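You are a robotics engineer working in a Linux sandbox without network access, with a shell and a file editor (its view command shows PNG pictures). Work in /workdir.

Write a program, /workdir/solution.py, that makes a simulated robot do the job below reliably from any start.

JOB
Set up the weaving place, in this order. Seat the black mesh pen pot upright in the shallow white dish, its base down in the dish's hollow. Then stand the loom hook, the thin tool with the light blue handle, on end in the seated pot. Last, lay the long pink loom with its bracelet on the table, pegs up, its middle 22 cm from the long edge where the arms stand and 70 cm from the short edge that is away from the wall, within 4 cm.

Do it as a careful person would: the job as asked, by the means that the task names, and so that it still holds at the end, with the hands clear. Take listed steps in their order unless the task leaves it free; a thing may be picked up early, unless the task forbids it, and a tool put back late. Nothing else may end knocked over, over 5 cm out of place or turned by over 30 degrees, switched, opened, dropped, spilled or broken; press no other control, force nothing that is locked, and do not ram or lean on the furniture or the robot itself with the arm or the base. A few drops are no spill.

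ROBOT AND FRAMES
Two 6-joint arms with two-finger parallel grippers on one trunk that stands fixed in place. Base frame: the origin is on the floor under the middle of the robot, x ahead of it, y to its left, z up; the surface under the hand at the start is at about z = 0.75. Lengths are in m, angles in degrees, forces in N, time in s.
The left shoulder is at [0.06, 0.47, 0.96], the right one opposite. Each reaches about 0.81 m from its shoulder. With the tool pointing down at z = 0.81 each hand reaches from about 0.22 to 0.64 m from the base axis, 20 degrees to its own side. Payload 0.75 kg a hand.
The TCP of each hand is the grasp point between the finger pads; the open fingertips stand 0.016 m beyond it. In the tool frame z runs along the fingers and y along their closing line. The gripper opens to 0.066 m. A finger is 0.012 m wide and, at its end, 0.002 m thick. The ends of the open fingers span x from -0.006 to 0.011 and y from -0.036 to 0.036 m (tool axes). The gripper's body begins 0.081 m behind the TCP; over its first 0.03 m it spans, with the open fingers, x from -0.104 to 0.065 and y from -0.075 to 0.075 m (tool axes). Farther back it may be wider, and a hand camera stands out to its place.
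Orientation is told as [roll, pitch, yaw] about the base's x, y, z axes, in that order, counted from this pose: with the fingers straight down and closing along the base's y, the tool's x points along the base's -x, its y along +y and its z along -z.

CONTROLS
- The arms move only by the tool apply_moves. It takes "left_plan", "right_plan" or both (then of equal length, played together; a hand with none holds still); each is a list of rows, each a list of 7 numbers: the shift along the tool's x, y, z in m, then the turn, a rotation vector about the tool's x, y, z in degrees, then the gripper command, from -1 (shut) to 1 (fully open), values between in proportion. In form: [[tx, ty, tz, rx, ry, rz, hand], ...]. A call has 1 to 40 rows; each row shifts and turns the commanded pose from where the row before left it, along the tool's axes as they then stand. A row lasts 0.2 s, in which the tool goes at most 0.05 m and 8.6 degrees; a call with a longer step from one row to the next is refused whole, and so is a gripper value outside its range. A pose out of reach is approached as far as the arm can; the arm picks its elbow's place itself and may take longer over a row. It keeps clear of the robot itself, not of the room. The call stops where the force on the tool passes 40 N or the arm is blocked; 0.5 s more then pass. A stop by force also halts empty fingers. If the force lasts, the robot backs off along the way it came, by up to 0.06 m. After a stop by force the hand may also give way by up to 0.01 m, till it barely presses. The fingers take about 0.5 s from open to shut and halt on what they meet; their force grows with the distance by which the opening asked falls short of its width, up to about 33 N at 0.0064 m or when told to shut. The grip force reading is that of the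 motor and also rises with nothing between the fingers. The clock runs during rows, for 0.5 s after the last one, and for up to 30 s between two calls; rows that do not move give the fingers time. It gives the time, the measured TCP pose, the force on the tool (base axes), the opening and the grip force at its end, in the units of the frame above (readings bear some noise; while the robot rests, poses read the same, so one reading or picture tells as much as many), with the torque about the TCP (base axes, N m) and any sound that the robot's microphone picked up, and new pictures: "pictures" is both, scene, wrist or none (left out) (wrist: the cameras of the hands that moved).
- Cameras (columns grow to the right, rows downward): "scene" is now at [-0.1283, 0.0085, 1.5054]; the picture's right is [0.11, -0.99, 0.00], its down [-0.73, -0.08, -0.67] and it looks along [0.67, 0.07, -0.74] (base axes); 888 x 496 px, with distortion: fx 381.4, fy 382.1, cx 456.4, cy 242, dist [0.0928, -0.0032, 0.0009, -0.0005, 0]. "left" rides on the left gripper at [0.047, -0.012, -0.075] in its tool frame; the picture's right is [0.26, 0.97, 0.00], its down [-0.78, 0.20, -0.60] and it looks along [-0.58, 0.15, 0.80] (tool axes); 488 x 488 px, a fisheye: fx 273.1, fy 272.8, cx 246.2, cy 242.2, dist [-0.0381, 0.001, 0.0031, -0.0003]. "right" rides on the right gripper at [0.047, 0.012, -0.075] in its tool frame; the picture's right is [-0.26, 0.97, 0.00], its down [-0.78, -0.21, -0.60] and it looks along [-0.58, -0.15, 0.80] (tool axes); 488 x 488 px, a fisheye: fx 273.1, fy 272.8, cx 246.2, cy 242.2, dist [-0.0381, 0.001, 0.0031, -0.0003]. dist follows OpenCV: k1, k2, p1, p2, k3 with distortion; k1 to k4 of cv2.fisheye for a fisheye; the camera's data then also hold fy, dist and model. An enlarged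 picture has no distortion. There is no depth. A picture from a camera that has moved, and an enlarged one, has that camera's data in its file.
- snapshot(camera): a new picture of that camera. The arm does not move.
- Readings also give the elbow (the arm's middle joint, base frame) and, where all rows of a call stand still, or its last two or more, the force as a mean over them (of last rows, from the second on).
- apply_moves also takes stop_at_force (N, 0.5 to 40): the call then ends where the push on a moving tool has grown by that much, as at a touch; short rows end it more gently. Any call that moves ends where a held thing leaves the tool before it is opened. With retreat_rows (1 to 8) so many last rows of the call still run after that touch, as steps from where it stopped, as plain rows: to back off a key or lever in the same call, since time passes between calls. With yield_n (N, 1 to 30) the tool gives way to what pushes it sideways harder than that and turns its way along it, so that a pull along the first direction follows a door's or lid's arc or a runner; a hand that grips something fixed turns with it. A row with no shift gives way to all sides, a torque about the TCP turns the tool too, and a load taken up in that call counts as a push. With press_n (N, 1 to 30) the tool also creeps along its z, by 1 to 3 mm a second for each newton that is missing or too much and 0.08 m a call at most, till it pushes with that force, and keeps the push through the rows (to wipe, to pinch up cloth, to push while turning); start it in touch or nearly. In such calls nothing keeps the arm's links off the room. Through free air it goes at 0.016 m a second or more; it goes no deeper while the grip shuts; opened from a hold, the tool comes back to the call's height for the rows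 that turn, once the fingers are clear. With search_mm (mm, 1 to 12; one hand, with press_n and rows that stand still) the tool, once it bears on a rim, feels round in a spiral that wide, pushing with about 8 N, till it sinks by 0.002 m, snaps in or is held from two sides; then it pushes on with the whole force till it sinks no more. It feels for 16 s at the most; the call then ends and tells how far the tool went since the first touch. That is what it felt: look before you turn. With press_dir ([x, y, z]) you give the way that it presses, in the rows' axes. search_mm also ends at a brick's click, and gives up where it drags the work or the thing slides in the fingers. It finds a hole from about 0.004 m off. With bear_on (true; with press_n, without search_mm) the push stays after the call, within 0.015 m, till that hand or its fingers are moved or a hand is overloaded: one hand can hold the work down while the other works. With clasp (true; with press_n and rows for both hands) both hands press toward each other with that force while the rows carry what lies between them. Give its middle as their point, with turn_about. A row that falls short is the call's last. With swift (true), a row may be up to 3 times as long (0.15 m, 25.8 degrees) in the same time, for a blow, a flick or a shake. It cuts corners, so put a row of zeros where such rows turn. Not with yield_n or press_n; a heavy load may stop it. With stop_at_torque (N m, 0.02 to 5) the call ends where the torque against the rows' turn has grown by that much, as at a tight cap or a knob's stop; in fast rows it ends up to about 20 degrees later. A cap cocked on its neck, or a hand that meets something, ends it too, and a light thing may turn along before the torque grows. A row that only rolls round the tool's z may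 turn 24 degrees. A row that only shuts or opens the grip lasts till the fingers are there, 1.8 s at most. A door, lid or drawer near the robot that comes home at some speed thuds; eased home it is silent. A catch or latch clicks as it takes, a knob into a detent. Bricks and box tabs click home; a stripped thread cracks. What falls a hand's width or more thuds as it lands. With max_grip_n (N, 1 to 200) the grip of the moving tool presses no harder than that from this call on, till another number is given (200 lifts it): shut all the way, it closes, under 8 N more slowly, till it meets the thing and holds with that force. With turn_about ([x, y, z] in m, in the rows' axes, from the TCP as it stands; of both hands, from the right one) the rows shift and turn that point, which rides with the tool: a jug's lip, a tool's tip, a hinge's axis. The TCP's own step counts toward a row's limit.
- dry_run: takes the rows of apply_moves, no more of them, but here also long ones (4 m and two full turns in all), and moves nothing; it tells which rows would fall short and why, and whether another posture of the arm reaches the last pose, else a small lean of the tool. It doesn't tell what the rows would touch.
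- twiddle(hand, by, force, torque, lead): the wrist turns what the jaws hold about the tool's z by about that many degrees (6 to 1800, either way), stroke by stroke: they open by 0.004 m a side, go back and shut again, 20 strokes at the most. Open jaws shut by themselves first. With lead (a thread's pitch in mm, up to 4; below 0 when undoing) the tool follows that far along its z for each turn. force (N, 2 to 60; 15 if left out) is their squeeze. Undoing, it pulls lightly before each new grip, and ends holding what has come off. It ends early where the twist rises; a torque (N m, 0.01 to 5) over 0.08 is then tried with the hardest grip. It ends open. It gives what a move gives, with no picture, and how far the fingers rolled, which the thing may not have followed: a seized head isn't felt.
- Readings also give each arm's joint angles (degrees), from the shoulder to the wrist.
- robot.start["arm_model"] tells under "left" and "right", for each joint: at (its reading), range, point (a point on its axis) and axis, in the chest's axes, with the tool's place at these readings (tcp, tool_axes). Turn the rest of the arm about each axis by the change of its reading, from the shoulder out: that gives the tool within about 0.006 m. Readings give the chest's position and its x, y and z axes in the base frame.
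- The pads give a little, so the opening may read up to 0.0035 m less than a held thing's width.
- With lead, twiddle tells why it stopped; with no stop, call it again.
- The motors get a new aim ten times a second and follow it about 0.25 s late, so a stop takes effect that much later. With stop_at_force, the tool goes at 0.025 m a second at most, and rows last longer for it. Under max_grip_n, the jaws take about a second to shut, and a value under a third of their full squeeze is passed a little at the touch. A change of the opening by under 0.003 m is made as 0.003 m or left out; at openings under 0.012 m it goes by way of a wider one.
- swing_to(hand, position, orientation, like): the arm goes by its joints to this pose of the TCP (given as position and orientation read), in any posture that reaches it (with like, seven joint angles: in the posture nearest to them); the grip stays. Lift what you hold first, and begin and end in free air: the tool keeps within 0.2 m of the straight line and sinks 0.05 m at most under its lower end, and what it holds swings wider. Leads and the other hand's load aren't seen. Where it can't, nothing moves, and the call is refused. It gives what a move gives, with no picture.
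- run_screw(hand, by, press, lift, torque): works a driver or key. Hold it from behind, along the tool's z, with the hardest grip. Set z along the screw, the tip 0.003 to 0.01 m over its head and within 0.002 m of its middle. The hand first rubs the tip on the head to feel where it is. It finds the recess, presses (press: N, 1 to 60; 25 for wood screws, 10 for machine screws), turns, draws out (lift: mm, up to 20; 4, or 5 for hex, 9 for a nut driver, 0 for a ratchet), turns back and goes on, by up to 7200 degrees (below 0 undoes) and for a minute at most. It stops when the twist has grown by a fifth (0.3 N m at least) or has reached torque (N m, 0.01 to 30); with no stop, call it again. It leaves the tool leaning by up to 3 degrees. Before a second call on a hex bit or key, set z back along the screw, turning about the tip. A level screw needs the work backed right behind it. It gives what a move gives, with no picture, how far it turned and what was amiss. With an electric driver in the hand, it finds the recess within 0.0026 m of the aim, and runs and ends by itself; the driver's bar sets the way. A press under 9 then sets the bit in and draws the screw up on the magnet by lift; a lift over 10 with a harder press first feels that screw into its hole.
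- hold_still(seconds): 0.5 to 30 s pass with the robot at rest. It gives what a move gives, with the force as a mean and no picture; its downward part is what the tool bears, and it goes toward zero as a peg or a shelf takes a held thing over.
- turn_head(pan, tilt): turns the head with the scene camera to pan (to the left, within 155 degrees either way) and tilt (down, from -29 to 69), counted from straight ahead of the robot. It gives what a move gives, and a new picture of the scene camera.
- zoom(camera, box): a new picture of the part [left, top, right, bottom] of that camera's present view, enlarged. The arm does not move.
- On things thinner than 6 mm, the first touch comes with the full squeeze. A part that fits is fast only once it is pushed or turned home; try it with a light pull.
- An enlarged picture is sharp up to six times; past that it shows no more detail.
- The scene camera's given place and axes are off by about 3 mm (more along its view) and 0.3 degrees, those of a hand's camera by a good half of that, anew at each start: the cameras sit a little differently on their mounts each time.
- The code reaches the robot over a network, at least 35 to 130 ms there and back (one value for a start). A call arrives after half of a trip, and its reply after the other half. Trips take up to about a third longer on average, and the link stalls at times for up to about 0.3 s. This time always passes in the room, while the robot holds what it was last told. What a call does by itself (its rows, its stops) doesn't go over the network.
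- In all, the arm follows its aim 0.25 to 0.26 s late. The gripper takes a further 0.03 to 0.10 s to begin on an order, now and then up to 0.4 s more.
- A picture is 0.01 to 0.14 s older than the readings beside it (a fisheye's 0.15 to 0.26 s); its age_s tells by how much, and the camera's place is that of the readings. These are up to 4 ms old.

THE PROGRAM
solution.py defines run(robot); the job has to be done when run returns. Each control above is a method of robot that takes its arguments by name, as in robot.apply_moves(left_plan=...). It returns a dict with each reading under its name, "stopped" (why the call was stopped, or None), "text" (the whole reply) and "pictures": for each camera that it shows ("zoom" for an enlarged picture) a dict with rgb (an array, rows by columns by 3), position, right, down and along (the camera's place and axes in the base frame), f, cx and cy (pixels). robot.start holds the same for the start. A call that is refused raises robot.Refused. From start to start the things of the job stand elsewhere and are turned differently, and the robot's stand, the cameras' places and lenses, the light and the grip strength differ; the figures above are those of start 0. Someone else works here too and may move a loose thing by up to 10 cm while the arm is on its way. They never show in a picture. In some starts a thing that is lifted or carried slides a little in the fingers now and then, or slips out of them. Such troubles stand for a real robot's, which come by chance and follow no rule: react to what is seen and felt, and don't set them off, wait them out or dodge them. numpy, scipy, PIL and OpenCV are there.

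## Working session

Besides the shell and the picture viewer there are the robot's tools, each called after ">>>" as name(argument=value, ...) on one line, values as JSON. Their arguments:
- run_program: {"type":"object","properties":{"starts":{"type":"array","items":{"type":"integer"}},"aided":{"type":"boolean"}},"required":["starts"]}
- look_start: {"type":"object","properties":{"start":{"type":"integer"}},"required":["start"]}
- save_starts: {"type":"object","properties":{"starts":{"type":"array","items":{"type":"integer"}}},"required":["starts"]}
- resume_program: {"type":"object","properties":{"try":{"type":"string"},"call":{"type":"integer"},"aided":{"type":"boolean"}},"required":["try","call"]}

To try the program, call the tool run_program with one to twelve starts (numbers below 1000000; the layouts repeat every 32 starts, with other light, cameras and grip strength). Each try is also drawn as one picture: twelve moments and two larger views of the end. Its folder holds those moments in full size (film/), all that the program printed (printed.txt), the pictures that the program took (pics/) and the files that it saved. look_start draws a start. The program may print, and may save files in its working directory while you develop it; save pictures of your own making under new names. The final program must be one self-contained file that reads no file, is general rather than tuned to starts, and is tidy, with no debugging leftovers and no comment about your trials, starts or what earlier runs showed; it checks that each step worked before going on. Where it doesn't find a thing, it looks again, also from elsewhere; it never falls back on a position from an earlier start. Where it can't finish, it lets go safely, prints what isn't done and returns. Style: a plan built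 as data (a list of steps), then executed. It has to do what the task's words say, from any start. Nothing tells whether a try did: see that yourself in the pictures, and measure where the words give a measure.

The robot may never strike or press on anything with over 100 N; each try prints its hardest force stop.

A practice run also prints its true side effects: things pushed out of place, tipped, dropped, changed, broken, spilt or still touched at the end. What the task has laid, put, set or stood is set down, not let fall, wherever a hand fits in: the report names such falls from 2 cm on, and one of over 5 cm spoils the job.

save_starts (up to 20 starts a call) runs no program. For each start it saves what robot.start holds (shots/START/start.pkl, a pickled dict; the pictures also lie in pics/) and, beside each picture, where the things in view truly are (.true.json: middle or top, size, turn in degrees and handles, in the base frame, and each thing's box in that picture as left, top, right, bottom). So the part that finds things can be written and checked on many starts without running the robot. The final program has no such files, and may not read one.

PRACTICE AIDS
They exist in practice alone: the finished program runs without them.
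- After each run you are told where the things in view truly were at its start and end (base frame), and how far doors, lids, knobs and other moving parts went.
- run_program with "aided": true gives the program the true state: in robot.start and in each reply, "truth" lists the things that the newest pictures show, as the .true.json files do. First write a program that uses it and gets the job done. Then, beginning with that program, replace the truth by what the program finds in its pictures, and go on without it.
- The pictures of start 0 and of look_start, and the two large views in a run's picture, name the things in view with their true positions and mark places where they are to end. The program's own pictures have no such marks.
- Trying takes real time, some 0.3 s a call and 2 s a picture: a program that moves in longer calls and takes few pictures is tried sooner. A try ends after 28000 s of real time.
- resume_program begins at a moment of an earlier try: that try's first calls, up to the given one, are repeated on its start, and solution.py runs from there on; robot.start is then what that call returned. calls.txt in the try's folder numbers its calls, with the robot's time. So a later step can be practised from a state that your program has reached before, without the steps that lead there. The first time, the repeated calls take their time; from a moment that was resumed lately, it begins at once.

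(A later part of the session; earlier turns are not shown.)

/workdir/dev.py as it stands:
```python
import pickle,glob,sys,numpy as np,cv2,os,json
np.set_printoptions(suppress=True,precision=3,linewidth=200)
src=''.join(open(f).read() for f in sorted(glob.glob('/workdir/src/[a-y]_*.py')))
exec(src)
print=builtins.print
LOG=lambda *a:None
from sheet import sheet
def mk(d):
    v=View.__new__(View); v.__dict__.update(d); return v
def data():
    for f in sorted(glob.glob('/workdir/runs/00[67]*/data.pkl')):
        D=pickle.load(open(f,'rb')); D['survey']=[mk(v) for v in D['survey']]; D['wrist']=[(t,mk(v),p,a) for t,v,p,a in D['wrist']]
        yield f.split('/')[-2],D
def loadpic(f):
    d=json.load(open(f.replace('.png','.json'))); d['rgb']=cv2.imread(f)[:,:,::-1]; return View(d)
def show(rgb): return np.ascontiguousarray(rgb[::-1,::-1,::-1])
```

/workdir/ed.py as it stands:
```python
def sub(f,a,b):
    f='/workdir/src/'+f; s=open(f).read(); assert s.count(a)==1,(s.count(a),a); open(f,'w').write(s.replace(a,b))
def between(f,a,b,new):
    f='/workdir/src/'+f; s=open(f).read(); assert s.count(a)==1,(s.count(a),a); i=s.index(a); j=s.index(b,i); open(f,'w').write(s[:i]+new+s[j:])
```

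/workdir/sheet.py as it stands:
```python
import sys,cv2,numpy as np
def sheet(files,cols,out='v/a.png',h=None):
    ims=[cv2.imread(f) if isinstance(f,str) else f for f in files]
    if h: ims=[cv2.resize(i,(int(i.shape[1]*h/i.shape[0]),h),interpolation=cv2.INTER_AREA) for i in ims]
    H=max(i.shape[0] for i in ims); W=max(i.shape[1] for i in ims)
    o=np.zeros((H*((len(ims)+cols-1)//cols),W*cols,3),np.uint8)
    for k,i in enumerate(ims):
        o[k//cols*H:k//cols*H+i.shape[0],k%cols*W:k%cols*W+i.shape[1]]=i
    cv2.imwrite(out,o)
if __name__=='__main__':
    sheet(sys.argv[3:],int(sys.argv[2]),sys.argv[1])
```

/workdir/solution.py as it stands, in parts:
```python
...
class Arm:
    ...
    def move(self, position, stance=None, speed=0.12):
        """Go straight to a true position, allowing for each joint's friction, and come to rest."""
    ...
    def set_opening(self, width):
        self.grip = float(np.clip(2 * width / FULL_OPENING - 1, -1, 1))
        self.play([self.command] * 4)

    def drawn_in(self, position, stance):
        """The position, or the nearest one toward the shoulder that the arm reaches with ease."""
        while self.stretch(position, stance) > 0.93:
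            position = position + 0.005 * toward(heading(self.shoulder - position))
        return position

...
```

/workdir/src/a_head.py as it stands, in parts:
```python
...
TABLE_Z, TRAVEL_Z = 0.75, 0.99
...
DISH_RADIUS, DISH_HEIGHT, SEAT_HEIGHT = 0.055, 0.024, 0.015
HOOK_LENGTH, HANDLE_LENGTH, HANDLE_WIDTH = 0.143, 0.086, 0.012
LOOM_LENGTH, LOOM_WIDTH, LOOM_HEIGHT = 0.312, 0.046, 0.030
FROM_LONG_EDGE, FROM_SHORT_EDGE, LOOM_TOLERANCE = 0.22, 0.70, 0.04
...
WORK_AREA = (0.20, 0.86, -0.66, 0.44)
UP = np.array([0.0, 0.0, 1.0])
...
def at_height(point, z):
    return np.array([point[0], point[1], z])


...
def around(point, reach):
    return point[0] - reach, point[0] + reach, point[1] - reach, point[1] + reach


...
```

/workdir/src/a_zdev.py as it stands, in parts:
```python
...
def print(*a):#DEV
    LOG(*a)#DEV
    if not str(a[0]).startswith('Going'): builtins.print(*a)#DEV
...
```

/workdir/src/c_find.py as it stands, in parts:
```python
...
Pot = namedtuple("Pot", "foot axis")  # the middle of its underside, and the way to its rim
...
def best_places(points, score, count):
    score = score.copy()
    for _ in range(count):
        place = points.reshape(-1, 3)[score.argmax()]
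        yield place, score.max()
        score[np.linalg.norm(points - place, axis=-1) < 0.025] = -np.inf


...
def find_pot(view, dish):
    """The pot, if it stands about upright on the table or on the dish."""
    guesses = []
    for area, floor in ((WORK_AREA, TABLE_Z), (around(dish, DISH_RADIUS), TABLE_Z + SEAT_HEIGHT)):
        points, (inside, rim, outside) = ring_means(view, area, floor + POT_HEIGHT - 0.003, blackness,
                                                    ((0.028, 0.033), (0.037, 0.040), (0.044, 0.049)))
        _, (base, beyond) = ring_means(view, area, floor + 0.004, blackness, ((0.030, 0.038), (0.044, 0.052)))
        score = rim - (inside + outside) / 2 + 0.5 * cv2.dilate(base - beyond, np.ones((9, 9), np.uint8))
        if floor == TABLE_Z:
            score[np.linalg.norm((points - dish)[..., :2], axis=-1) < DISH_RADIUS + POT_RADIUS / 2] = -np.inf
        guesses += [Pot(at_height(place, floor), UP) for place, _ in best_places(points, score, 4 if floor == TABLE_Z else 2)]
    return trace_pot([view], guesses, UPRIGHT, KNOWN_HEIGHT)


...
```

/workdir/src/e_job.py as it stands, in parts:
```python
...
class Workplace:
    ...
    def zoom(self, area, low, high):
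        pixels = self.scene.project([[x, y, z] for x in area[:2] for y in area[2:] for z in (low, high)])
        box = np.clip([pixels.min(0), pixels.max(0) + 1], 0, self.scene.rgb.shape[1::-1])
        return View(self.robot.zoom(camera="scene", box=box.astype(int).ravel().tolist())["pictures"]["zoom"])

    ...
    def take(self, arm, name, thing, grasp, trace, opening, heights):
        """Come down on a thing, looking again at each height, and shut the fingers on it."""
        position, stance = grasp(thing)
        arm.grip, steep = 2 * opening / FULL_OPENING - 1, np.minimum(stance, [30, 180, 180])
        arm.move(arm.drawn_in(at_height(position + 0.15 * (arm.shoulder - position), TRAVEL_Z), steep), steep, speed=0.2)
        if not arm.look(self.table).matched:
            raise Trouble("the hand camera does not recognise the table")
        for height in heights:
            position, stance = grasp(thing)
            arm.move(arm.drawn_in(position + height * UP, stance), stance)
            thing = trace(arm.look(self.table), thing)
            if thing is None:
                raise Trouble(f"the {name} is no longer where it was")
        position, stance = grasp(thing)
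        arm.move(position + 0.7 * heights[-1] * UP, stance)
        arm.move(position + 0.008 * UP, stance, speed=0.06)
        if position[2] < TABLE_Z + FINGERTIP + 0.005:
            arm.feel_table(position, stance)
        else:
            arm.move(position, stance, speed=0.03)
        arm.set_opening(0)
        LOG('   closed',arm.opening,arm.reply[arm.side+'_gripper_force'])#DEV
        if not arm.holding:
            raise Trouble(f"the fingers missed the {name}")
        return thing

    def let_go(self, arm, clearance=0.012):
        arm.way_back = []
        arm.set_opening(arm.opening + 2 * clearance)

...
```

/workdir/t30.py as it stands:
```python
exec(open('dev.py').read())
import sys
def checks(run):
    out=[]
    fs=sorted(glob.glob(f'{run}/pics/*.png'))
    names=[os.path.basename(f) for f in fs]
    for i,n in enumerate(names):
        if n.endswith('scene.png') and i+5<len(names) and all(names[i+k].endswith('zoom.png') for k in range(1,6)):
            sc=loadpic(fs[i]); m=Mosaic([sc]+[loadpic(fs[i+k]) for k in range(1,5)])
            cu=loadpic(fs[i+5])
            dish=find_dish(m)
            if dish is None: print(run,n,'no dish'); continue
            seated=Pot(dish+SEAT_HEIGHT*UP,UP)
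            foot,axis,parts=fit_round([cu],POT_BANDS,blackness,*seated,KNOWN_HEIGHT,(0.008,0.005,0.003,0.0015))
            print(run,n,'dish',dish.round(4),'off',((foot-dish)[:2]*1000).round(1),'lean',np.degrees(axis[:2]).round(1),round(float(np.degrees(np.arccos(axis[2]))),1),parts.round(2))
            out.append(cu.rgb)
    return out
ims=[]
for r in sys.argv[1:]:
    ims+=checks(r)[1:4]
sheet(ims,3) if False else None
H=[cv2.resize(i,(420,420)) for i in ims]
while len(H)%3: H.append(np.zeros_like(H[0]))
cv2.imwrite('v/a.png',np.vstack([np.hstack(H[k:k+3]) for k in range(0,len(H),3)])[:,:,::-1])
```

```bash
cd /workdir && sed -n '413p;881p' solution.py && python - <<'E'
from ed import *
sub('c_find.py','''        guesses += [Pot(at_height(place, floor), UP) for place, _ in best_places(points, score, 4 if floor == TABLE_Z else 2)]''',
'''        guesses += [Pot(at_height(place, floor), UP) for place, _ in best_places(points, score, count)]''')
sub('c_find.py','''    for area, floor in ((WORK_AREA, TABLE_Z), (around(dish, DISH_RADIUS), TABLE_Z + SEAT_HEIGHT)):''',
'''    for area, floor, count in ((WORK_AREA, TABLE_Z, 4), (around(dish, DISH_RADIUS), TABLE_Z + SEAT_HEIGHT, 2)):''')
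sub('e_job.py','''        arm.move(arm.drawn_in(at_height(position + 0.15 * (arm.shoulder - position), TRAVEL_Z), steep), steep, speed=0.2)''',
'''        short_of_it = at_height(position + 0.15 * (arm.shoulder - position), TRAVEL_Z)
        arm.move(arm.drawn_in(short_of_it, steep), steep, speed=0.2)''')
sub('a_head.py','LOOM_LENGTH, LOOM_WIDTH, LOOM_HEIGHT = 0.312, 0.046, 0.030','LOOM_LENGTH, LOOM_WIDTH = 0.312, 0.046')
sub('e_job.py','def let_go(self, arm, clearance=0.012):','def let_go(self, arm):')
sub('e_job.py','arm.set_opening(arm.opening + 2 * clearance)','arm.set_opening(arm.opening + 0.024)')
E
grep -n LOOM_HEIGHT src/*; ./build.sh final && python lint.py; cp solution.py final_019.py
```

```text
        guesses += [Pot(at_height(place, floor), UP) for place, _ in best_places(points, score, 4 if floor == TABLE_Z else 2)]
        arm.move(arm.drawn_in(at_height(position + 0.15 * (arm.shoulder - position), TRAVEL_Z), steep), steep, speed=0.2)
1175 solution.py
```

>>> run_program(starts=[112,113,114,115,116,117,118,119,120,121,122,123], aided=false)

```text
start 112: the program ran to its end; ended at 173 s after 126 calls; force stops 0; side effects: none; picture: runs/019_start112/film.png
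truly, at the start (base frame, m): pen pot middle [0.545, -0.009, 0.799], turned -62.0 degrees; dish top [0.36, 0.025, 0.758], turned -90.0 degrees; loom hook middle [0.335, -0.358, 0.756], turned 104.0 degrees; pot top [0.545, -0.009, 0.754], turned -62.0 degrees; pink peg loom middle [0.37, -0.118, 0.765], turned -27.0 degrees; craft table top [0.58, -0.19, 0.75], turned -90.0 degrees; starburst bracelet middle [0.37, -0.12, 0.774], turned -27.0 degrees; letter bead middle [0.398, -0.215, 0.761], turned 116.0 degrees; letter bead middle [0.404, -0.211, 0.761], turned -65.0 degrees; letter bead middle [0.4, -0.223, 0.761], turned -83.0 degrees; letter bead middle [0.403, -0.23, 0.762], turned -88.0 degrees; letter bead middle [0.408, -0.218, 0.761], turned -2.0 degrees; letter bead middle [0.409, -0.224, 0.762], turned 0.0 degrees; letter bead middle [0.414, -0.21, 0.762], turned -169.0 degrees; letter bead middle [0.402, -0.238, 0.762], turned 97.0 degrees; letter bead middle [0.416, -0.218, 0.762], turned -61.0 degrees
truly, at the end (base frame, m): pen pot middle [0.361, 0.026, 0.814], turned -46.0 degrees; dish top [0.361, 0.026, 0.758], turned -90.0 degrees; loom hook middle [0.354, 0.027, 0.827], turned -37.0 degrees; pot top [0.364, 0.028, 0.769], turned -46.0 degrees; pink peg loom middle [0.516, -0.043, 0.765], turned -39.0 degrees; craft table top [0.58, -0.19, 0.75], turned -90.0 degrees; pencil middle [0.33, -0.53, 0.753], turned 180.0 degrees; clay pendant middle [0.388, -0.524, 0.753], turned -30.0 degrees; bead bowl middle [0.385, 0.36, 0.773], turned -90.0 degrees; felt dauber middle [0.465, -0.49, 0.782], turned -90.0 degrees; clay pendant middle [0.37, -0.604, 0.753], turned -130.0 degrees; bead scale middle [0.45, 0.535, 0.759], turned 90.0 degrees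; gel pot lid middle [0.375, -0.675, 0.775], turned 90.0 degrees; blue lid middle [0.535, 0.385, 0.813], turned -90.0 degrees; pot of glazing gel middle [0.375, -0.675, 0.763], turned 90.0 degrees; tub of blue beads middle [0.535, 0.385, 0.783], turned -90.0 degrees
truly, parts that move: ink pad lid turns from 0 (shut) to 180 (open) degrees: 180 at the start, 180 to 180 on the way, 180 at the end; count key slides from 0 (shut) to 2 (open) mm: -0 at the start, -0 to -0 on the way, -0 at the end; clear key slides from 0 (shut) to 2 (open) mm: -0 at the start, -0 to -0 on the way, -0 at the end
Going to seat the pen pot in the dish.
Going to stand the loom hook in the pot.
Going to lay the loom in its place.

start 113: the program ran to its end; ended at 170 s after 124 calls; force stops 0; side effects: none; picture: runs/019_start113/film.png
truly, at the start (base frame, m): pen pot middle [0.487, -0.068, 0.799], turned -11.0 degrees; dish top [0.31, -0.025, 0.758], turned -90.0 degrees; loom hook middle [0.29, -0.402, 0.756], turned -90.0 degrees; pot top [0.487, -0.068, 0.754], turned -11.0 degrees; pink peg loom middle [0.32, -0.168, 0.765], turned -27.0 degrees; craft table top [0.53, -0.24, 0.75], turned -90.0 degrees; count key middle [0.384, 0.098, 0.78], slid to -0.0 (shut 0.0, open 0.002); clear key middle [0.386, 0.13, 0.78], slid to -0.0 (shut 0.0, open 0.002); band counter middle [0.37, 0.11, 0.764], turned 90.0 degrees; bead dish middle [0.31, -0.025, 0.762], turned -90.0 degrees; rubber band middle [0.304, 0.052, 0.751]; rubber band middle [0.304, 0.074, 0.751]; rubber band middle [0.303, 0.095, 0.751]; rubber band middle [0.275, 0.052, 0.751]; rubber band middle [0.278, 0.074, 0.751]; rubber band middle [0.303, 0.119, 0.751]
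truly, at the end (base frame, m): pen pot middle [0.311, -0.024, 0.814], turned 13.0 degrees; dish top [0.311, -0.024, 0.758], turned -90.0 degrees; loom hook middle [0.312, -0.019, 0.828], turned -60.0 degrees; pot top [0.313, -0.023, 0.769], turned 13.0 degrees; pink peg loom middle [0.465, -0.087, 0.765], turned -36.0 degrees; craft table top [0.53, -0.24, 0.75], turned -90.0 degrees; bead scale middle [0.4, 0.485, 0.759], turned 90.0 degrees; felt dauber middle [0.415, -0.54, 0.782], turned -90.0 degrees; pencil middle [0.28, -0.58, 0.753], turned 180.0 degrees; clay pendant middle [0.338, -0.574, 0.753], turned -30.0 degrees; bead bowl middle [0.335, 0.31, 0.773], turned -90.0 degrees; blue lid middle [0.485, 0.335, 0.813], turned -90.0 degrees; loom band middle [0.367, -0.335, 0.753], turned -80.0 degrees; loom band middle [0.364, -0.3, 0.761], turned -93.0 degrees; clear bead box middle [0.425, -0.345, 0.76], turned -80.0 degrees; clay pendant middle [0.32, -0.654, 0.753], turned -130.0 degrees
truly, parts that move: count key slides from 0 (shut) to 2 (open) mm: -0 at the start, -0 to -0 on the way, -0 at the end; clear key slides from 0 (shut) to 2 (open) mm: -0 at the start, -0 to -0 on the way, -0 at the end; ink pad lid turns from 0 (shut) to 180 (open) degrees: 180 at the start, 180 to 180 on the way, 180 at the end; bead scale tare button slides from 0 (shut) to 2 (open) mm: -0 at the start, -0 to -0 on the way, -0 at the end
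Going to seat the pen pot in the dish.
Going to stand the loom hook in the pot.
Going to lay the loom in its place.

start 114: the program ran to its end; ended at 177 s after 127 calls; force stops 0; side effects: none; picture: runs/019_start114/film.png
truly, at the start (base frame, m): pen pot middle [0.541, 0.07, 0.799], turned -159.0 degrees; dish top [0.36, 0.025, 0.758], turned -90.0 degrees; loom hook middle [0.34, -0.352, 0.756], turned -90.0 degrees; pot top [0.541, 0.07, 0.754], turned -159.0 degrees; pink peg loom middle [0.37, -0.118, 0.765], turned -27.0 degrees; craft table top [0.58, -0.19, 0.75], turned -90.0 degrees; starburst bracelet middle [0.37, -0.12, 0.774], turned -27.0 degrees; loom band middle [0.413, -0.26, 0.761], turned -88.0 degrees; rubber band middle [0.325, 0.102, 0.751]; rubber band middle [0.328, 0.124, 0.751]; rubber band middle [0.326, 0.147, 0.751]; rubber band middle [0.328, 0.171, 0.751]; rubber band middle [0.354, 0.102, 0.751]; rubber band middle [0.354, 0.124, 0.751]; rubber band middle [0.353, 0.146, 0.751]; count key middle [0.434, 0.148, 0.78], slid to -0.0 (shut 0.0, open 0.002)
truly, at the end (base frame, m): pen pot middle [0.36, 0.025, 0.814], turned 176.0 degrees; dish top [0.36, 0.025, 0.758], turned -90.0 degrees; loom hook middle [0.36, 0.031, 0.828], turned -56.0 degrees; pot top [0.361, 0.025, 0.769], turned 176.0 degrees; pink peg loom middle [0.517, -0.034, 0.765], turned -29.0 degrees; craft table top [0.58, -0.19, 0.75], turned -90.0 degrees; pencil middle [0.33, -0.53, 0.753], turned 180.0 degrees; clay pendant middle [0.388, -0.524, 0.753], turned -30.0 degrees; bead bowl middle [0.385, 0.36, 0.773], turned -90.0 degrees; felt dauber middle [0.465, -0.49, 0.782], turned -90.0 degrees; clay pendant middle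 [0.37, -0.604, 0.753], turned -130.0 degrees; bead scale middle [0.45, 0.535, 0.759], turned 90.0 degrees; blue lid middle [0.535, 0.385, 0.813], turned -90.0 degrees; gel pot lid middle [0.375, -0.675, 0.775], turned 90.0 degrees; pot of glazing gel middle [0.375, -0.675, 0.763], turned 90.0 degrees; tub of blue beads middle [0.535, 0.385, 0.783], turned -90.0 degrees
truly, parts that move: count key slides from 0 (shut) to 2 (open) mm: -0 at the start, -0 to -0 on the way, -0 at the end; clear key slides from 0 (shut) to 2 (open) mm: -0 at the start, -0 to -0 on the way, -0 at the end; ink pad lid turns from 0 (shut) to 180 (open) degrees: 180 at the start, 180 to 180 on the way, 180 at the end
Going to seat the pen pot in the dish.
Going to stand the loom hook in the pot.
Going to lay the loom in its place.

start 115: the program ran to its end; ended at 175 s after 123 calls; force stops 0; side effects: none; picture: runs/019_start115/film.png
truly, at the start (base frame, m): pen pot middle [0.495, -0.021, 0.799], turned 17.0 degrees; dish top [0.31, 0.025, 0.758], turned -90.0 degrees; loom hook middle [0.29, -0.352, 0.756], turned -90.0 degrees; pot top [0.495, -0.021, 0.754], turned 17.0 degrees; pink peg loom middle [0.32, -0.118, 0.765], turned -27.0 degrees; craft table top [0.53, -0.19, 0.75], turned -90.0 degrees; loom band middle [0.371, -0.256, 0.764], turned -101.0 degrees; loom band middle [0.363, -0.26, 0.761], turned -88.0 degrees; loom band middle [0.357, -0.25, 0.761], turned -86.0 degrees; loom band middle [0.364, -0.25, 0.761], turned -93.0 degrees; letter bead middle [0.352, -0.238, 0.762], turned 97.0 degrees; letter bead middle [0.353, -0.23, 0.762], turned -88.0 degrees; letter bead middle [0.359, -0.224, 0.762], turned 0.0 degrees; loom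 band middle [0.375, -0.292, 0.754], turned -81.0 degrees; loom band middle [0.367, -0.285, 0.753], turned -80.0 degrees; loom band middle [0.395, -0.25, 0.758], turned -80.0 degrees
truly, at the end (base frame, m): pen pot middle [0.311, 0.026, 0.814], turned 35.0 degrees; dish top [0.311, 0.026, 0.758], turned -90.0 degrees; loom hook middle [0.309, 0.031, 0.828], turned -52.0 degrees; pot top [0.311, 0.027, 0.769], turned 35.0 degrees; pink peg loom middle [0.466, -0.044, 0.765], turned -40.0 degrees; craft table top [0.53, -0.19, 0.75], turned -90.0 degrees; pencil middle [0.28, -0.53, 0.753], turned 180.0 degrees; felt dauber middle [0.415, -0.49, 0.782], turned -90.0 degrees; clay pendant middle [0.338, -0.524, 0.753], turned -30.0 degrees; bead bowl middle [0.335, 0.36, 0.773], turned -90.0 degrees; bead scale middle [0.4, 0.535, 0.759], turned 90.0 degrees; blue lid middle [0.485, 0.385, 0.813], turned -90.0 degrees; clay pendant middle [0.32, -0.604, 0.753], turned -130.0 degrees; gel pot lid middle [0.325, -0.675, 0.775], turned 90.0 degrees; tub of blue beads middle [0.485, 0.385, 0.783], turned -90.0 degrees; pot of glazing gel middle [0.325, -0.675, 0.763], turned 90.0 degrees
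truly, parts that move: ink pad lid turns from 0 (shut) to 180 (open) degrees: 180 at the start, 180 to 180 on the way, 180 at the end; bead box lid turns from 0 (shut) to 186 (open) degrees: 186 at the start, 186 to 186 on the way, 186 at the end; count key slides from 0 (shut) to 2 (open) mm: -0 at the start, -0 to -0 on the way, -0 at the end; clear key slides from 0 (shut) to 2 (open) mm: -0 at the start, -0 to -0 on the way, -0 at the end; press lever turns from 0 (shut) to 62 (open) degrees: -0 at the start, -0 to -0 on the way, -0 at the end
Going to seat the pen pot in the dish.
Going to stand the loom hook in the pot.
Going to lay the loom in its place.

start 116: the program ran to its end; ended at 197 s after 142 calls; force stops 0; side effects: none; picture: runs/019_start116/film.png
truly, at the start (base frame, m): pen pot middle [0.509, -0.003, 0.799], turned -90.0 degrees; dish top [0.31, 0.025, 0.758], turned -90.0 degrees; loom hook middle [0.29, -0.352, 0.756], turned -90.0 degrees; pot top [0.509, -0.003, 0.754], turned -90.0 degrees; pink peg loom middle [0.32, -0.118, 0.765], turned -27.0 degrees; craft table top [0.53, -0.19, 0.75], turned -90.0 degrees; count key middle [0.384, 0.148, 0.78], slid to -0.0 (shut 0.0, open 0.002); clear key middle [0.386, 0.18, 0.78], slid to -0.0 (shut 0.0, open 0.002); band counter middle [0.37, 0.16, 0.764], turned 90.0 degrees; rubber band middle [0.304, 0.124, 0.751]; rubber band middle [0.304, 0.102, 0.751]; rubber band middle [0.303, 0.145, 0.751]; rubber band middle [0.278, 0.124, 0.751]; bead dish middle [0.31, 0.025, 0.762], turned -90.0 degrees; rubber band middle [0.275, 0.102, 0.751]; rubber band middle [0.303, 0.169, 0.751]
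truly, at the end (base frame, m): pen pot middle [0.311, 0.025, 0.814], turned -123.0 degrees; dish top [0.311, 0.025, 0.758], turned -90.0 degrees; loom hook middle [0.31, 0.031, 0.828], turned -55.0 degrees; pot top [0.311, 0.026, 0.769], turned -123.0 degrees; pink peg loom middle [0.471, -0.048, 0.765], turned -44.0 degrees; craft table top [0.53, -0.19, 0.75], turned -90.0 degrees; pencil middle [0.28, -0.53, 0.753], turned 180.0 degrees; felt dauber middle [0.415, -0.49, 0.782], turned -90.0 degrees; bead bowl middle [0.335, 0.36, 0.773], turned -90.0 degrees; clay pendant middle [0.338, -0.524, 0.753], turned -30.0 degrees; bead scale middle [0.4, 0.535, 0.759], turned 90.0 degrees; blue lid middle [0.485, 0.385, 0.813], turned -90.0 degrees; clay pendant middle [0.32, -0.604, 0.753], turned -130.0 degrees; gel pot lid middle [0.325, -0.675, 0.775], turned 90.0 degrees; tub of blue beads middle [0.485, 0.385, 0.783], turned -90.0 degrees; red lid middle [0.49, 0.3, 0.813], turned -90.0 degrees
truly, parts that move: count key slides from 0 (shut) to 2 (open) mm: -0 at the start, -0 to -0 on the way, -0 at the end; clear key slides from 0 (shut) to 2 (open) mm: -0 at the start, -0 to -0 on the way, -0 at the end; ink pad lid turns from 0 (shut) to 180 (open) degrees: 180 at the start, 180 to 180 on the way, 180 at the end
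Going to seat the pen pot in the dish.
Trouble: the pot is no longer where it was
Going to seat the pen pot in the dish.
Going to stand the loom hook in the pot.
Going to lay the loom in its place.

start 117: the program ran to its end; ended at 170 s after 124 calls; force stops 0; side effects: none; picture: runs/019_start117/film.png
truly, at the start (base frame, m): pen pot middle [0.54, 0.018, 0.799], turned -51.0 degrees; dish top [0.31, 0.025, 0.758], turned -90.0 degrees; loom hook middle [0.311, -0.393, 0.756], turned -94.0 degrees; pot top [0.54, 0.018, 0.754], turned -51.0 degrees; pink peg loom middle [0.32, -0.118, 0.765], turned -27.0 degrees; craft table top [0.53, -0.19, 0.75], turned -90.0 degrees; letter bead middle [0.372, -0.208, 0.762], turned 10.0 degrees; letter bead middle [0.354, -0.211, 0.761], turned -65.0 degrees; letter bead middle [0.35, -0.223, 0.761], turned -83.0 degrees; loom band middle [0.371, -0.256, 0.764], turned -101.0 degrees; loom band middle [0.357, -0.25, 0.761], turned -86.0 degrees; loom band middle [0.364, -0.25, 0.761], turned -93.0 degrees; loom band middle [0.432, -0.204, 0.766], turned -71.0 degrees; loom band middle [0.428, -0.218, 0.764], turned -78.0 degrees; loom band middle [0.363, -0.26, 0.761], turned -88.0 degrees; loom band middle [0.387, -0.211, 0.756], turned -82.0 degrees
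truly, at the end (base frame, m): pen pot middle [0.31, 0.025, 0.814], turned -67.0 degrees; dish top [0.31, 0.025, 0.758], turned -90.0 degrees; loom hook middle [0.309, 0.03, 0.828], turned -53.0 degrees; pot top [0.311, 0.025, 0.769], turned -67.0 degrees; pink peg loom middle [0.467, -0.045, 0.765], turned -40.0 degrees; craft table top [0.53, -0.19, 0.75], turned -90.0 degrees; pencil middle [0.28, -0.53, 0.753], turned 180.0 degrees; felt dauber middle [0.415, -0.49, 0.782], turned -90.0 degrees; clay pendant middle [0.338, -0.524, 0.753], turned -30.0 degrees; bead bowl middle [0.335, 0.36, 0.773], turned -90.0 degrees; bead scale middle [0.4, 0.535, 0.759], turned 90.0 degrees; blue lid middle [0.485, 0.385, 0.813], turned -90.0 degrees; clay pendant middle [0.32, -0.604, 0.753], turned -130.0 degrees; gel pot lid middle [0.325, -0.675, 0.775], turned 90.0 degrees; tub of blue beads middle [0.485, 0.385, 0.783], turned -90.0 degrees; pot of glazing gel middle [0.325, -0.675, 0.763], turned 90.0 degrees
truly, parts that move: count key slides from 0 (shut) to 2 (open) mm: -0 at the start, -0 to -0 on the way, -0 at the end; clear key slides from 0 (shut) to 2 (open) mm: -0 at the start, -0 to -0 on the way, -0 at the end; ink pad lid turns from 0 (shut) to 180 (open) degrees: 180 at the start, 180 to 180 on the way, 180 at the end; press lever turns from 0 (shut) to 62 (open) degrees: -0 at the start, -0 to -0 on the way, -0 at the end
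Going to seat the pen pot in the dish.
Going to stand the loom hook in the pot.
Going to lay the loom in its place.

start 118: the program ran to its end; ended at 180 s after 124 calls; force stops 0; side effects: none; picture: runs/019_start118/film.png
truly, at the start (base frame, m): pen pot middle [0.502, 0.088, 0.799], turned 119.0 degrees; dish top [0.31, 0.025, 0.758], turned -90.0 degrees; loom hook middle [0.29, -0.352, 0.756], turned -90.0 degrees; pot top [0.502, 0.088, 0.754], turned 119.0 degrees; pink peg loom middle [0.32, -0.118, 0.765], turned -27.0 degrees; craft table top [0.53, -0.19, 0.75], turned -90.0 degrees; starburst bracelet middle [0.32, -0.12, 0.774], turned -27.0 degrees; bead dish middle [0.31, 0.025, 0.762], turned -90.0 degrees; bead scale tare button middle [0.486, 0.59, 0.769], slid to -0.0 (shut 0.0, open 0.002); bead scale middle [0.4, 0.535, 0.759], turned 90.0 degrees; rubber band middle [0.275, 0.102, 0.751]; rubber band middle [0.304, 0.102, 0.751]; clear bead box middle [0.425, -0.295, 0.76], turned -80.0 degrees; dial middle [0.61, 0.59, 0.798], turned to 0.0 degrees (shut 0.0, open 355.0); rubber band middle [0.278, 0.124, 0.751]; rubber band middle [0.304, 0.124, 0.751]
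truly, at the end (base frame, m): pen pot middle [0.31, 0.026, 0.814], turned 96.0 degrees; dish top [0.31, 0.026, 0.758], turned -89.0 degrees; loom hook middle [0.309, 0.032, 0.828], turned -50.0 degrees; pot top [0.31, 0.027, 0.769], turned 96.0 degrees; pink peg loom middle [0.468, -0.041, 0.765], turned -39.0 degrees; craft table top [0.53, -0.19, 0.75], turned -90.0 degrees; pencil middle [0.28, -0.53, 0.753], turned 180.0 degrees; felt dauber middle [0.415, -0.49, 0.782], turned -90.0 degrees; clay pendant middle [0.338, -0.524, 0.753], turned -30.0 degrees; bead bowl middle [0.335, 0.36, 0.773], turned -90.0 degrees; bead scale middle [0.4, 0.535, 0.759], turned 90.0 degrees; blue lid middle [0.485, 0.385, 0.813], turned -90.0 degrees; clay pendant middle [0.32, -0.604, 0.753], turned -130.0 degrees; gel pot lid middle [0.325, -0.675, 0.775], turned 90.0 degrees; tub of blue beads middle [0.485, 0.385, 0.783], turned -90.0 degrees; red lid middle [0.49, 0.3, 0.813], turned -90.0 degrees
truly, parts that move: bead scale tare button slides from 0 (shut) to 2 (open) mm: -0 at the start, -0 to -0 on the way, -0 at the end; dial turns from 0 (shut) to 355 (open) degrees: 0 at the start, 0 to 0 on the way, 0 at the end; clear key slides from 0 (shut) to 2 (open) mm: -0 at the start, -0 to -0 on the way, -0 at the end; count key slides from 0 (shut) to 2 (open) mm: -0 at the start, -0 to -0 on the way, -0 at the end; ink pad lid turns from 0 (shut) to 180 (open) degrees: 180 at the start, 180 to 180 on the way, 180 at the end
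Going to seat the pen pot in the dish.
Going to stand the loom hook in the pot.
Going to lay the loom in its place.

start 119: the program ran to its end; ended at 175 s after 127 calls; force stops 0; side effects: none; picture: runs/019_start119/film.png
truly, at the start (base frame, m): pen pot middle [0.482, 0.058, 0.799], turned -88.0 degrees; dish top [0.31, 0.025, 0.758], turned -90.0 degrees; loom hook middle [0.29, -0.352, 0.756], turned -90.0 degrees; pot top [0.482, 0.058, 0.754], turned -88.0 degrees; pink peg loom middle [0.32, -0.118, 0.765], turned -27.0 degrees; craft table top [0.53, -0.19, 0.75], turned -90.0 degrees; count key middle [0.384, 0.148, 0.78], slid to -0.0 (shut 0.0, open 0.002); clear key middle [0.386, 0.18, 0.78], slid to -0.0 (shut 0.0, open 0.002); band counter middle [0.37, 0.16, 0.764], turned 90.0 degrees; rubber band middle [0.304, 0.124, 0.751]; rubber band middle [0.304, 0.102, 0.751]; rubber band middle [0.303, 0.146, 0.751]; rubber band middle [0.303, 0.169, 0.751]; rubber band middle [0.278, 0.124, 0.751]; rubber band middle [0.275, 0.102, 0.751]; rubber band middle [0.276, 0.147, 0.751]
truly, at the end (base frame, m): pen pot middle [0.311, 0.025, 0.814], turned -101.0 degrees; dish top [0.311, 0.025, 0.758], turned -90.0 degrees; loom hook middle [0.305, 0.026, 0.828], turned -24.0 degrees; pot top [0.311, 0.026, 0.769], turned -101.0 degrees; pink peg loom middle [0.468, -0.045, 0.765], turned -39.0 degrees; craft table top [0.53, -0.19, 0.75], turned -90.0 degrees; pencil middle [0.28, -0.53, 0.753], turned 180.0 degrees; felt dauber middle [0.415, -0.49, 0.782], turned -90.0 degrees; clay pendant middle [0.338, -0.524, 0.753], turned -30.0 degrees; bead bowl middle [0.335, 0.36, 0.773], turned -90.0 degrees; bead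 scale middle [0.4, 0.535, 0.759], turned 90.0 degrees; blue lid middle [0.485, 0.385, 0.813], turned -90.0 degrees; clay pendant middle [0.32, -0.604, 0.753], turned -130.0 degrees; gel pot lid middle [0.325, -0.675, 0.775], turned 90.0 degrees; tub of blue beads middle [0.485, 0.385, 0.783], turned -90.0 degrees; red lid middle [0.49, 0.3, 0.813], turned -90.0 degrees
truly, parts that move: count key slides from 0 (shut) to 2 (open) mm: -0 at the start, -0 to -0 on the way, -0 at the end; clear key slides from 0 (shut) to 2 (open) mm: -0 at the start, -0 to -0 on the way, -0 at the end; ink pad lid turns from 0 (shut) to 180 (open) degrees: 180 at the start, 180 to 180 on the way, 180 at the end; press lever turns from 0 (shut) to 62 (open) degrees: -0 at the start, -0 to -0 on the way, -0 at the end
Going to seat the pen pot in the dish.
Going to stand the loom hook in the pot.
Going to lay the loom in its place.

start 120: the program ran to its end; ended at 223 s after 151 calls; force stops 0; side effects: none; picture: runs/019_start120/film.png
truly, at the start (base frame, m): pen pot middle [0.579, 0.035, 0.799], turned -61.0 degrees; dish top [0.36, 0.025, 0.758], turned -90.0 degrees; loom hook middle [0.361, -0.377, 0.756], turned 92.0 degrees; pot top [0.579, 0.035, 0.754], turned -61.0 degrees; pink peg loom middle [0.37, -0.118, 0.765], turned -27.0 degrees; craft table top [0.58, -0.19, 0.75], turned -90.0 degrees; starburst bracelet middle [0.37, -0.12, 0.774], turned -27.0 degrees; bead dish middle [0.36, 0.025, 0.762], turned -90.0 degrees; bead scale middle [0.45, 0.535, 0.759], turned 90.0 degrees; bead scale tare button middle [0.536, 0.59, 0.769], slid to -0.0 (shut 0.0, open 0.002); clear bead box middle [0.475, -0.295, 0.76], turned -80.0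 degrees; rubber band middle [0.325, 0.102, 0.751]; rubber band middle [0.354, 0.102, 0.751]; rubber band middle [0.328, 0.124, 0.751]; rubber band middle [0.354, 0.124, 0.751]; dial middle [0.66, 0.59, 0.798], turned to 0.0 degrees (shut 0.0, open 355.0)
truly, at the end (base frame, m): pen pot middle [0.36, 0.025, 0.814], turned -89.0 degrees; dish top [0.36, 0.025, 0.758], turned -90.0 degrees; loom hook middle [0.359, 0.032, 0.828], turned -56.0 degrees; pot top [0.36, 0.025, 0.769], turned -89.0 degrees; pink peg loom middle [0.516, -0.031, 0.765], turned -35.0 degrees; craft table top [0.58, -0.19, 0.75], turned -90.0 degrees; pencil middle [0.33, -0.53, 0.753], turned 180.0 degrees; clay pendant middle [0.388, -0.524, 0.753], turned -30.0 degrees; bead bowl middle [0.385, 0.36, 0.773], turned -90.0 degrees; felt dauber middle [0.465, -0.49, 0.782], turned -90.0 degrees; clay pendant middle [0.37, -0.604, 0.753], turned -130.0 degrees; bead scale middle [0.45, 0.535, 0.759], turned 90.0 degrees; blue lid middle [0.535, 0.385, 0.813], turned -90.0 degrees; gel pot lid middle [0.375, -0.675, 0.775], turned 90.0 degrees; pot of glazing gel middle [0.375, -0.675, 0.763], turned 90.0 degrees; tub of blue beads middle [0.535, 0.385, 0.783], turned -90.0 degrees
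truly, parts that move: bead scale tare button slides from 0 (shut) to 2 (open) mm: -0 at the start, -0 to -0 on the way, -0 at the end; dial turns from 0 (shut) to 355 (open) degrees: 0 at the start, 0 to 0 on the way, 0 at the end; count key slides from 0 (shut) to 2 (open) mm: -0 at the start, -0 to -0 on the way, -0 at the end; clear key slides from 0 (shut) to 2 (open) mm: -0 at the start, -0 to -0 on the way, -0 at the end; ink pad lid turns from 0 (shut) to 180 (open) degrees: 180 at the start, 180 to 180 on the way, 180 at the end
Going to seat the pen pot in the dish.
Going to stand the loom hook in the pot.
Trouble: the fingers missed the hook
Going to stand the loom hook in the pot.
Going to lay the loom in its place.

start 121: the program ran to its end; ended at 199 s after 143 calls; force stops 0; side effects: none; picture: runs/019_start121/film.png
truly, at the start (base frame, m): pen pot middle [0.656, 0.089, 0.799], turned 170.0 degrees; dish top [0.41, 0.025, 0.758], turned -90.0 degrees; loom hook middle [0.39, -0.352, 0.756], turned -90.0 degrees; pot top [0.656, 0.089, 0.754], turned 170.0 degrees; pink peg loom middle [0.42, -0.118, 0.765], turned -27.0 degrees; craft table top [0.63, -0.19, 0.75], turned -90.0 degrees; starburst bracelet middle [0.42, -0.12, 0.774], turned -27.0 degrees; bead scale tare button middle [0.586, 0.59, 0.769], slid to -0.0 (shut 0.0, open 0.002); bead scale middle [0.5, 0.535, 0.759], turned 90.0 degrees; bead dish middle [0.41, 0.025, 0.762], turned -90.0 degrees; clear bead box middle [0.525, -0.295, 0.76], turned -80.0 degrees; dial middle [0.71, 0.59, 0.798], turned to 0.0 degrees (shut 0.0, open 355.0); kitchen timer middle [0.71, 0.59, 0.767], turned 90.0 degrees; rubber band middle [0.375, 0.102, 0.751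]; rubber band middle [0.378, 0.124, 0.751]; rubber band middle [0.404, 0.124, 0.751]
truly, at the end (base frame, m): pen pot middle [0.41, 0.025, 0.814], turned 148.0 degrees; dish top [0.41, 0.025, 0.758], turned -91.0 degrees; loom hook middle [0.407, 0.03, 0.828], turned -54.0 degrees; pot top [0.412, 0.025, 0.769], turned 148.0 degrees; pink peg loom middle [0.569, -0.041, 0.765], turned -39.0 degrees; craft table top [0.63, -0.19, 0.75], turned -90.0 degrees; pencil middle [0.38, -0.53, 0.753], turned 180.0 degrees; bead bowl middle [0.435, 0.36, 0.773], turned -90.0 degrees; clay pendant middle [0.438, -0.524, 0.753], turned -30.0 degrees; clay pendant middle [0.42, -0.604, 0.753], turned -130.0 degrees; felt dauber middle [0.515, -0.49, 0.782], turned -90.0 degrees; bead scale middle [0.5, 0.535, 0.759], turned 90.0 degrees; gel pot lid middle [0.425, -0.675, 0.775], turned 90.0 degrees; pot of glazing gel middle [0.425, -0.675, 0.763], turned 90.0 degrees; blue lid middle [0.585, 0.385, 0.813], turned -90.0 degrees; rubber band middle [0.377, 0.217, 0.751]
truly, parts that move: bead scale tare button slides from 0 (shut) to 2 (open) mm: -0 at the start, -0 to -0 on the way, -0 at the end; dial turns from 0 (shut) to 355 (open) degrees: 0 at the start, 0 to 0 on the way, 0 at the end; clear key slides from 0 (shut) to 2 (open) mm: -0 at the start, -0 to -0 on the way, -0 at the end; count key slides from 0 (shut) to 2 (open) mm: -0 at the start, -0 to -0 on the way, -0 at the end; ink pad lid turns from 0 (shut) to 180 (open) degrees: 180 at the start, 180 to 180 on the way, 180 at the end
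Going to seat the pen pot in the dish.
Trouble: the pot is no longer where it was
Going to seat the pen pot in the dish.
Going to stand the loom hook in the pot.
Going to lay the loom in its place.

start 122: the program ran to its end; ended at 175 s after 127 calls; force stops 0; side effects: none; picture: runs/019_start122/film.png
truly, at the start (base frame, m): pen pot middle [0.594, -0.091, 0.799], turned -50.0 degrees; dish top [0.41, 0.025, 0.758], turned -90.0 degrees; loom hook middle [0.373, -0.368, 0.756], turned -96.0 degrees; pot top [0.594, -0.091, 0.754], turned -50.0 degrees; pink peg loom middle [0.42, -0.118, 0.765], turned -27.0 degrees; craft table top [0.63, -0.19, 0.75], turned -90.0 degrees; rubber band middle [0.375, 0.102, 0.751]; bead dish middle [0.41, 0.025, 0.762], turned -90.0 degrees; rubber band middle [0.378, 0.124, 0.751]; rubber band middle [0.404, 0.102, 0.751]; rubber band middle [0.404, 0.124, 0.751]; rubber band middle [0.376, 0.147, 0.751]; rubber band middle [0.403, 0.145, 0.751]; count key middle [0.484, 0.148, 0.78], slid to -0.0 (shut 0.0, open 0.002); rubber band middle [0.378, 0.171, 0.751]; rubber band middle [0.403, 0.169, 0.751]
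truly, at the end (base frame, m): pen pot middle [0.41, 0.024, 0.814], turned -34.0 degrees; dish top [0.41, 0.024, 0.758], turned -91.0 degrees; loom hook middle [0.404, 0.026, 0.828], turned -41.0 degrees; pot top [0.41, 0.023, 0.769], turned -34.0 degrees; pink peg loom middle [0.567, -0.047, 0.765], turned -39.0 degrees; craft table top [0.63, -0.19, 0.75], turned -90.0 degrees; pencil middle [0.38, -0.53, 0.753], turned 180.0 degrees; clay pendant middle [0.438, -0.525, 0.753], turned -30.0 degrees; bead bowl middle [0.435, 0.36, 0.773], turned -90.0 degrees; clay pendant middle [0.42, -0.604, 0.753], turned -130.0 degrees; felt dauber middle [0.515, -0.49, 0.782], turned -90.0 degrees; bead scale middle [0.5, 0.535, 0.759], turned 90.0 degrees; gel pot lid middle [0.425, -0.675, 0.775], turned 90.0 degrees; pot of glazing gel middle [0.425, -0.675, 0.763], turned 90.0 degrees; blue lid middle [0.585, 0.385, 0.813], turned -90.0 degrees; rubber band middle [0.377, 0.217, 0.751]
truly, parts that move: count key slides from 0 (shut) to 2 (open) mm: -0 at the start, -0 to -0 on the way, -0 at the end; clear key slides from 0 (shut) to 2 (open) mm: -0 at the start, -0 to -0 on the way, -0 at the end
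Going to seat the pen pot in the dish.
Going to stand the loom hook in the pot.
Going to lay the loom in its place.

start 123: the program ran to its end; ended at 179 s after 128 calls; force stops 0; side effects: none; picture: runs/019_start123/film.png
truly, at the start (base frame, m): pen pot middle [0.561, 0.079, 0.799], turned -16.0 degrees; dish top [0.36, 0.025, 0.758], turned -90.0 degrees; loom hook middle [0.341, -0.355, 0.756], turned 66.0 degrees; pot top [0.561, 0.079, 0.754], turned -16.0 degrees; pink peg loom middle [0.37, -0.118, 0.765], turned -27.0 degrees; craft table top [0.58, -0.19, 0.75], turned -90.0 degrees; bead scale middle [0.45, 0.535, 0.759], turned 90.0 degrees; starburst bracelet middle [0.37, -0.12, 0.774], turned -27.0 degrees; bead scale tare button middle [0.536, 0.59, 0.769], slid to -0.0 (shut 0.0, open 0.002); bead dish middle [0.36, 0.025, 0.762], turned -90.0 degrees; clear bead box middle [0.475, -0.295, 0.76], turned -80.0 degrees; dial middle [0.66, 0.59, 0.798], turned to 0.0 degrees (shut 0.0, open 355.0); kitchen timer middle [0.66, 0.59, 0.767], turned 90.0 degrees; blue lid middle [0.535, 0.385, 0.813], turned -90.0 degrees; bead bowl middle [0.385, 0.36, 0.773], turned -90.0 degrees; rubber band middle [0.325, 0.102, 0.751]
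truly, at the end (base frame, m): pen pot middle [0.36, 0.025, 0.814], turned -40.0 degrees; dish top [0.36, 0.025, 0.758], turned -90.0 degrees; loom hook middle [0.362, 0.033, 0.828], turned -60.0 degrees; pot top [0.36, 0.026, 0.769], turned -40.0 degrees; pink peg loom middle [0.517, -0.042, 0.765], turned -40.0 degrees; craft table top [0.58, -0.19, 0.75], turned -90.0 degrees; pencil middle [0.33, -0.53, 0.753], turned 180.0 degrees; clay pendant middle [0.388, -0.524, 0.753], turned -30.0 degrees; bead bowl middle [0.385, 0.36, 0.773], turned -90.0 degrees; felt dauber middle [0.465, -0.49, 0.782], turned -90.0 degrees; clay pendant middle [0.37, -0.604, 0.753], turned -130.0 degrees; bead scale middle [0.45, 0.535, 0.759], turned 90.0 degrees; gel pot lid middle [0.375, -0.675, 0.775], turned 90.0 degrees; blue lid middle [0.535, 0.385, 0.813], turned -90.0 degrees; pot of glazing gel middle [0.375, -0.675, 0.763], turned 90.0 degrees; tub of blue beads middle [0.535, 0.385, 0.783], turned -90.0 degrees
truly, parts that move: bead scale tare button slides from 0 (shut) to 2 (open) mm: -0 at the start, -0 to -0 on the way, -0 at the end; dial turns from 0 (shut) to 355 (open) degrees: 0 at the start, 0 to 0 on the way, 0 at the end; clear key slides from 0 (shut) to 2 (open) mm: -0 at the start, -0 to -0 on the way, -0 at the end; count key slides from 0 (shut) to 2 (open) mm: -0 at the start, -0 to -0 on the way, -0 at the end; ink pad lid turns from 0 (shut) to 180 (open) degrees: 180 at the start, 180 to 180 on the way, 180 at the end
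Going to seat the pen pot in the dish.
Going to stand the loom hook in the pot.
Going to lay the loom in its place.
```

```bash
cd /workdir && python t30.py runs/019_start112 >/tmp/o; cat /tmp/o; ls runs/019_start120/pics/*.png | xargs -n1 basename | tr '\n' ' ' | cut -c400-1200; sed -n 50,72p runs/019_start120/calls.txt | cut -c1-150; python - <<'E'
from sheet import sheet
import glob,cv2
z=sorted(glob.glob('/workdir/runs/019_start112/pics/*zoom.png'))
w=sorted(glob.glob('/workdir/runs/019_start120/pics/*right.png'))
print(w)
sheet([z[-1]]+w[3:4]+w[6:7],3,h=420)
E
```

```text
runs/019_start112 005_scene.png dish [0.361 0.023 0.75 ] off [-26.5   6. ] lean [18.8 -0.7] 19.1 [[0.03 0.18 0.03]]
runs/019_start112 050_scene.png dish [0.362 0.024 0.75 ] off [0.3 1.6] lean [-2.6 -2.4] 3.6 [[0.42 0.54 0.47]]
runs/019_start112 105_scene.png dish [0.362 0.024 0.75 ] off [0.6 3.9] lean [-2.9 -4. ] 4.9 [[0.38 0.53 0.43]]
runs/019_start112 142_scene.png dish [0.362 0.024 0.75 ] off [1.6 2.4] lean [-3.5 -2.9] 4.6 [[0.56 0.72 0.4 ]]
_right.png 065_right.png 068_right.png 081_scene.png 083_scene.png 084_zoom.png 085_zoom.png 086_zoom.png 087_zoom.png 088_zoom.png 089_zoom.png 092_left.png 095_right.png 097_right.png 100_right.png 113_left.png 114_zoom.png 115_zoom.png 118_left.png 119_zoom.png 121_left.png 122_zoom.png 132_scene.png 134_scene.png 135_zoom.png 136_zoom.png 137_zoom.png 138_zoom.png 139_zoom.png 140_zoom.png 142_right.png 145_right.png 147_right.png 160_right.png 169_scene.png 171_scene.png 172_zoom.png 173_zoom.png 174_zoom.png 175_zoom.png 176_zoom.png 177_zoom.png 
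50 70.9 s apply_moves
51 71.7 s apply_moves
52 76.6 s apply_moves
53 77.5 s apply_moves
54 80.3 s apply_moves
55 81.1 s apply_moves
56 83.4 s apply_moves
57 84.2 s apply_moves
58 86.0 s apply_moves
59 87.7 s apply_moves
60 89.3 s apply_moves
61 90.5 s apply_moves
62 92.2 s apply_moves
63 94.2 s apply_moves
64 96.1 s swing_to
65 99.1 s apply_moves
66 101.2 s swing_to
67 102.4 s turn_head
68 103.5 s hold_still
69 103.6 s snapshot
70 103.8 s zoom
71 103.9 s zoom
72 104.0 s zoom
['/workdir/runs/019_start120/pics/000_right.png', '/workdir/runs/019_start120/pics/063_right.png', '/workdir/runs/019_start120/pics/065_right.png', '/workdir/runs/019_start120/pics/068_right.png', '/workdir/runs/019_start120/pics/095_right.png', '/workdir/runs/019_start120/pics/097_right.png', '/workdir/runs/019_start120/pics/100_right.png', '/workdir/runs/019_start120/pics/142_right.png', '/workdir/runs/019_start120/pics/145_right.png', '/workdir/runs/019_start120/pics/147_right.png', '/workdir/runs/019_start120/pics/160_right.png']
```

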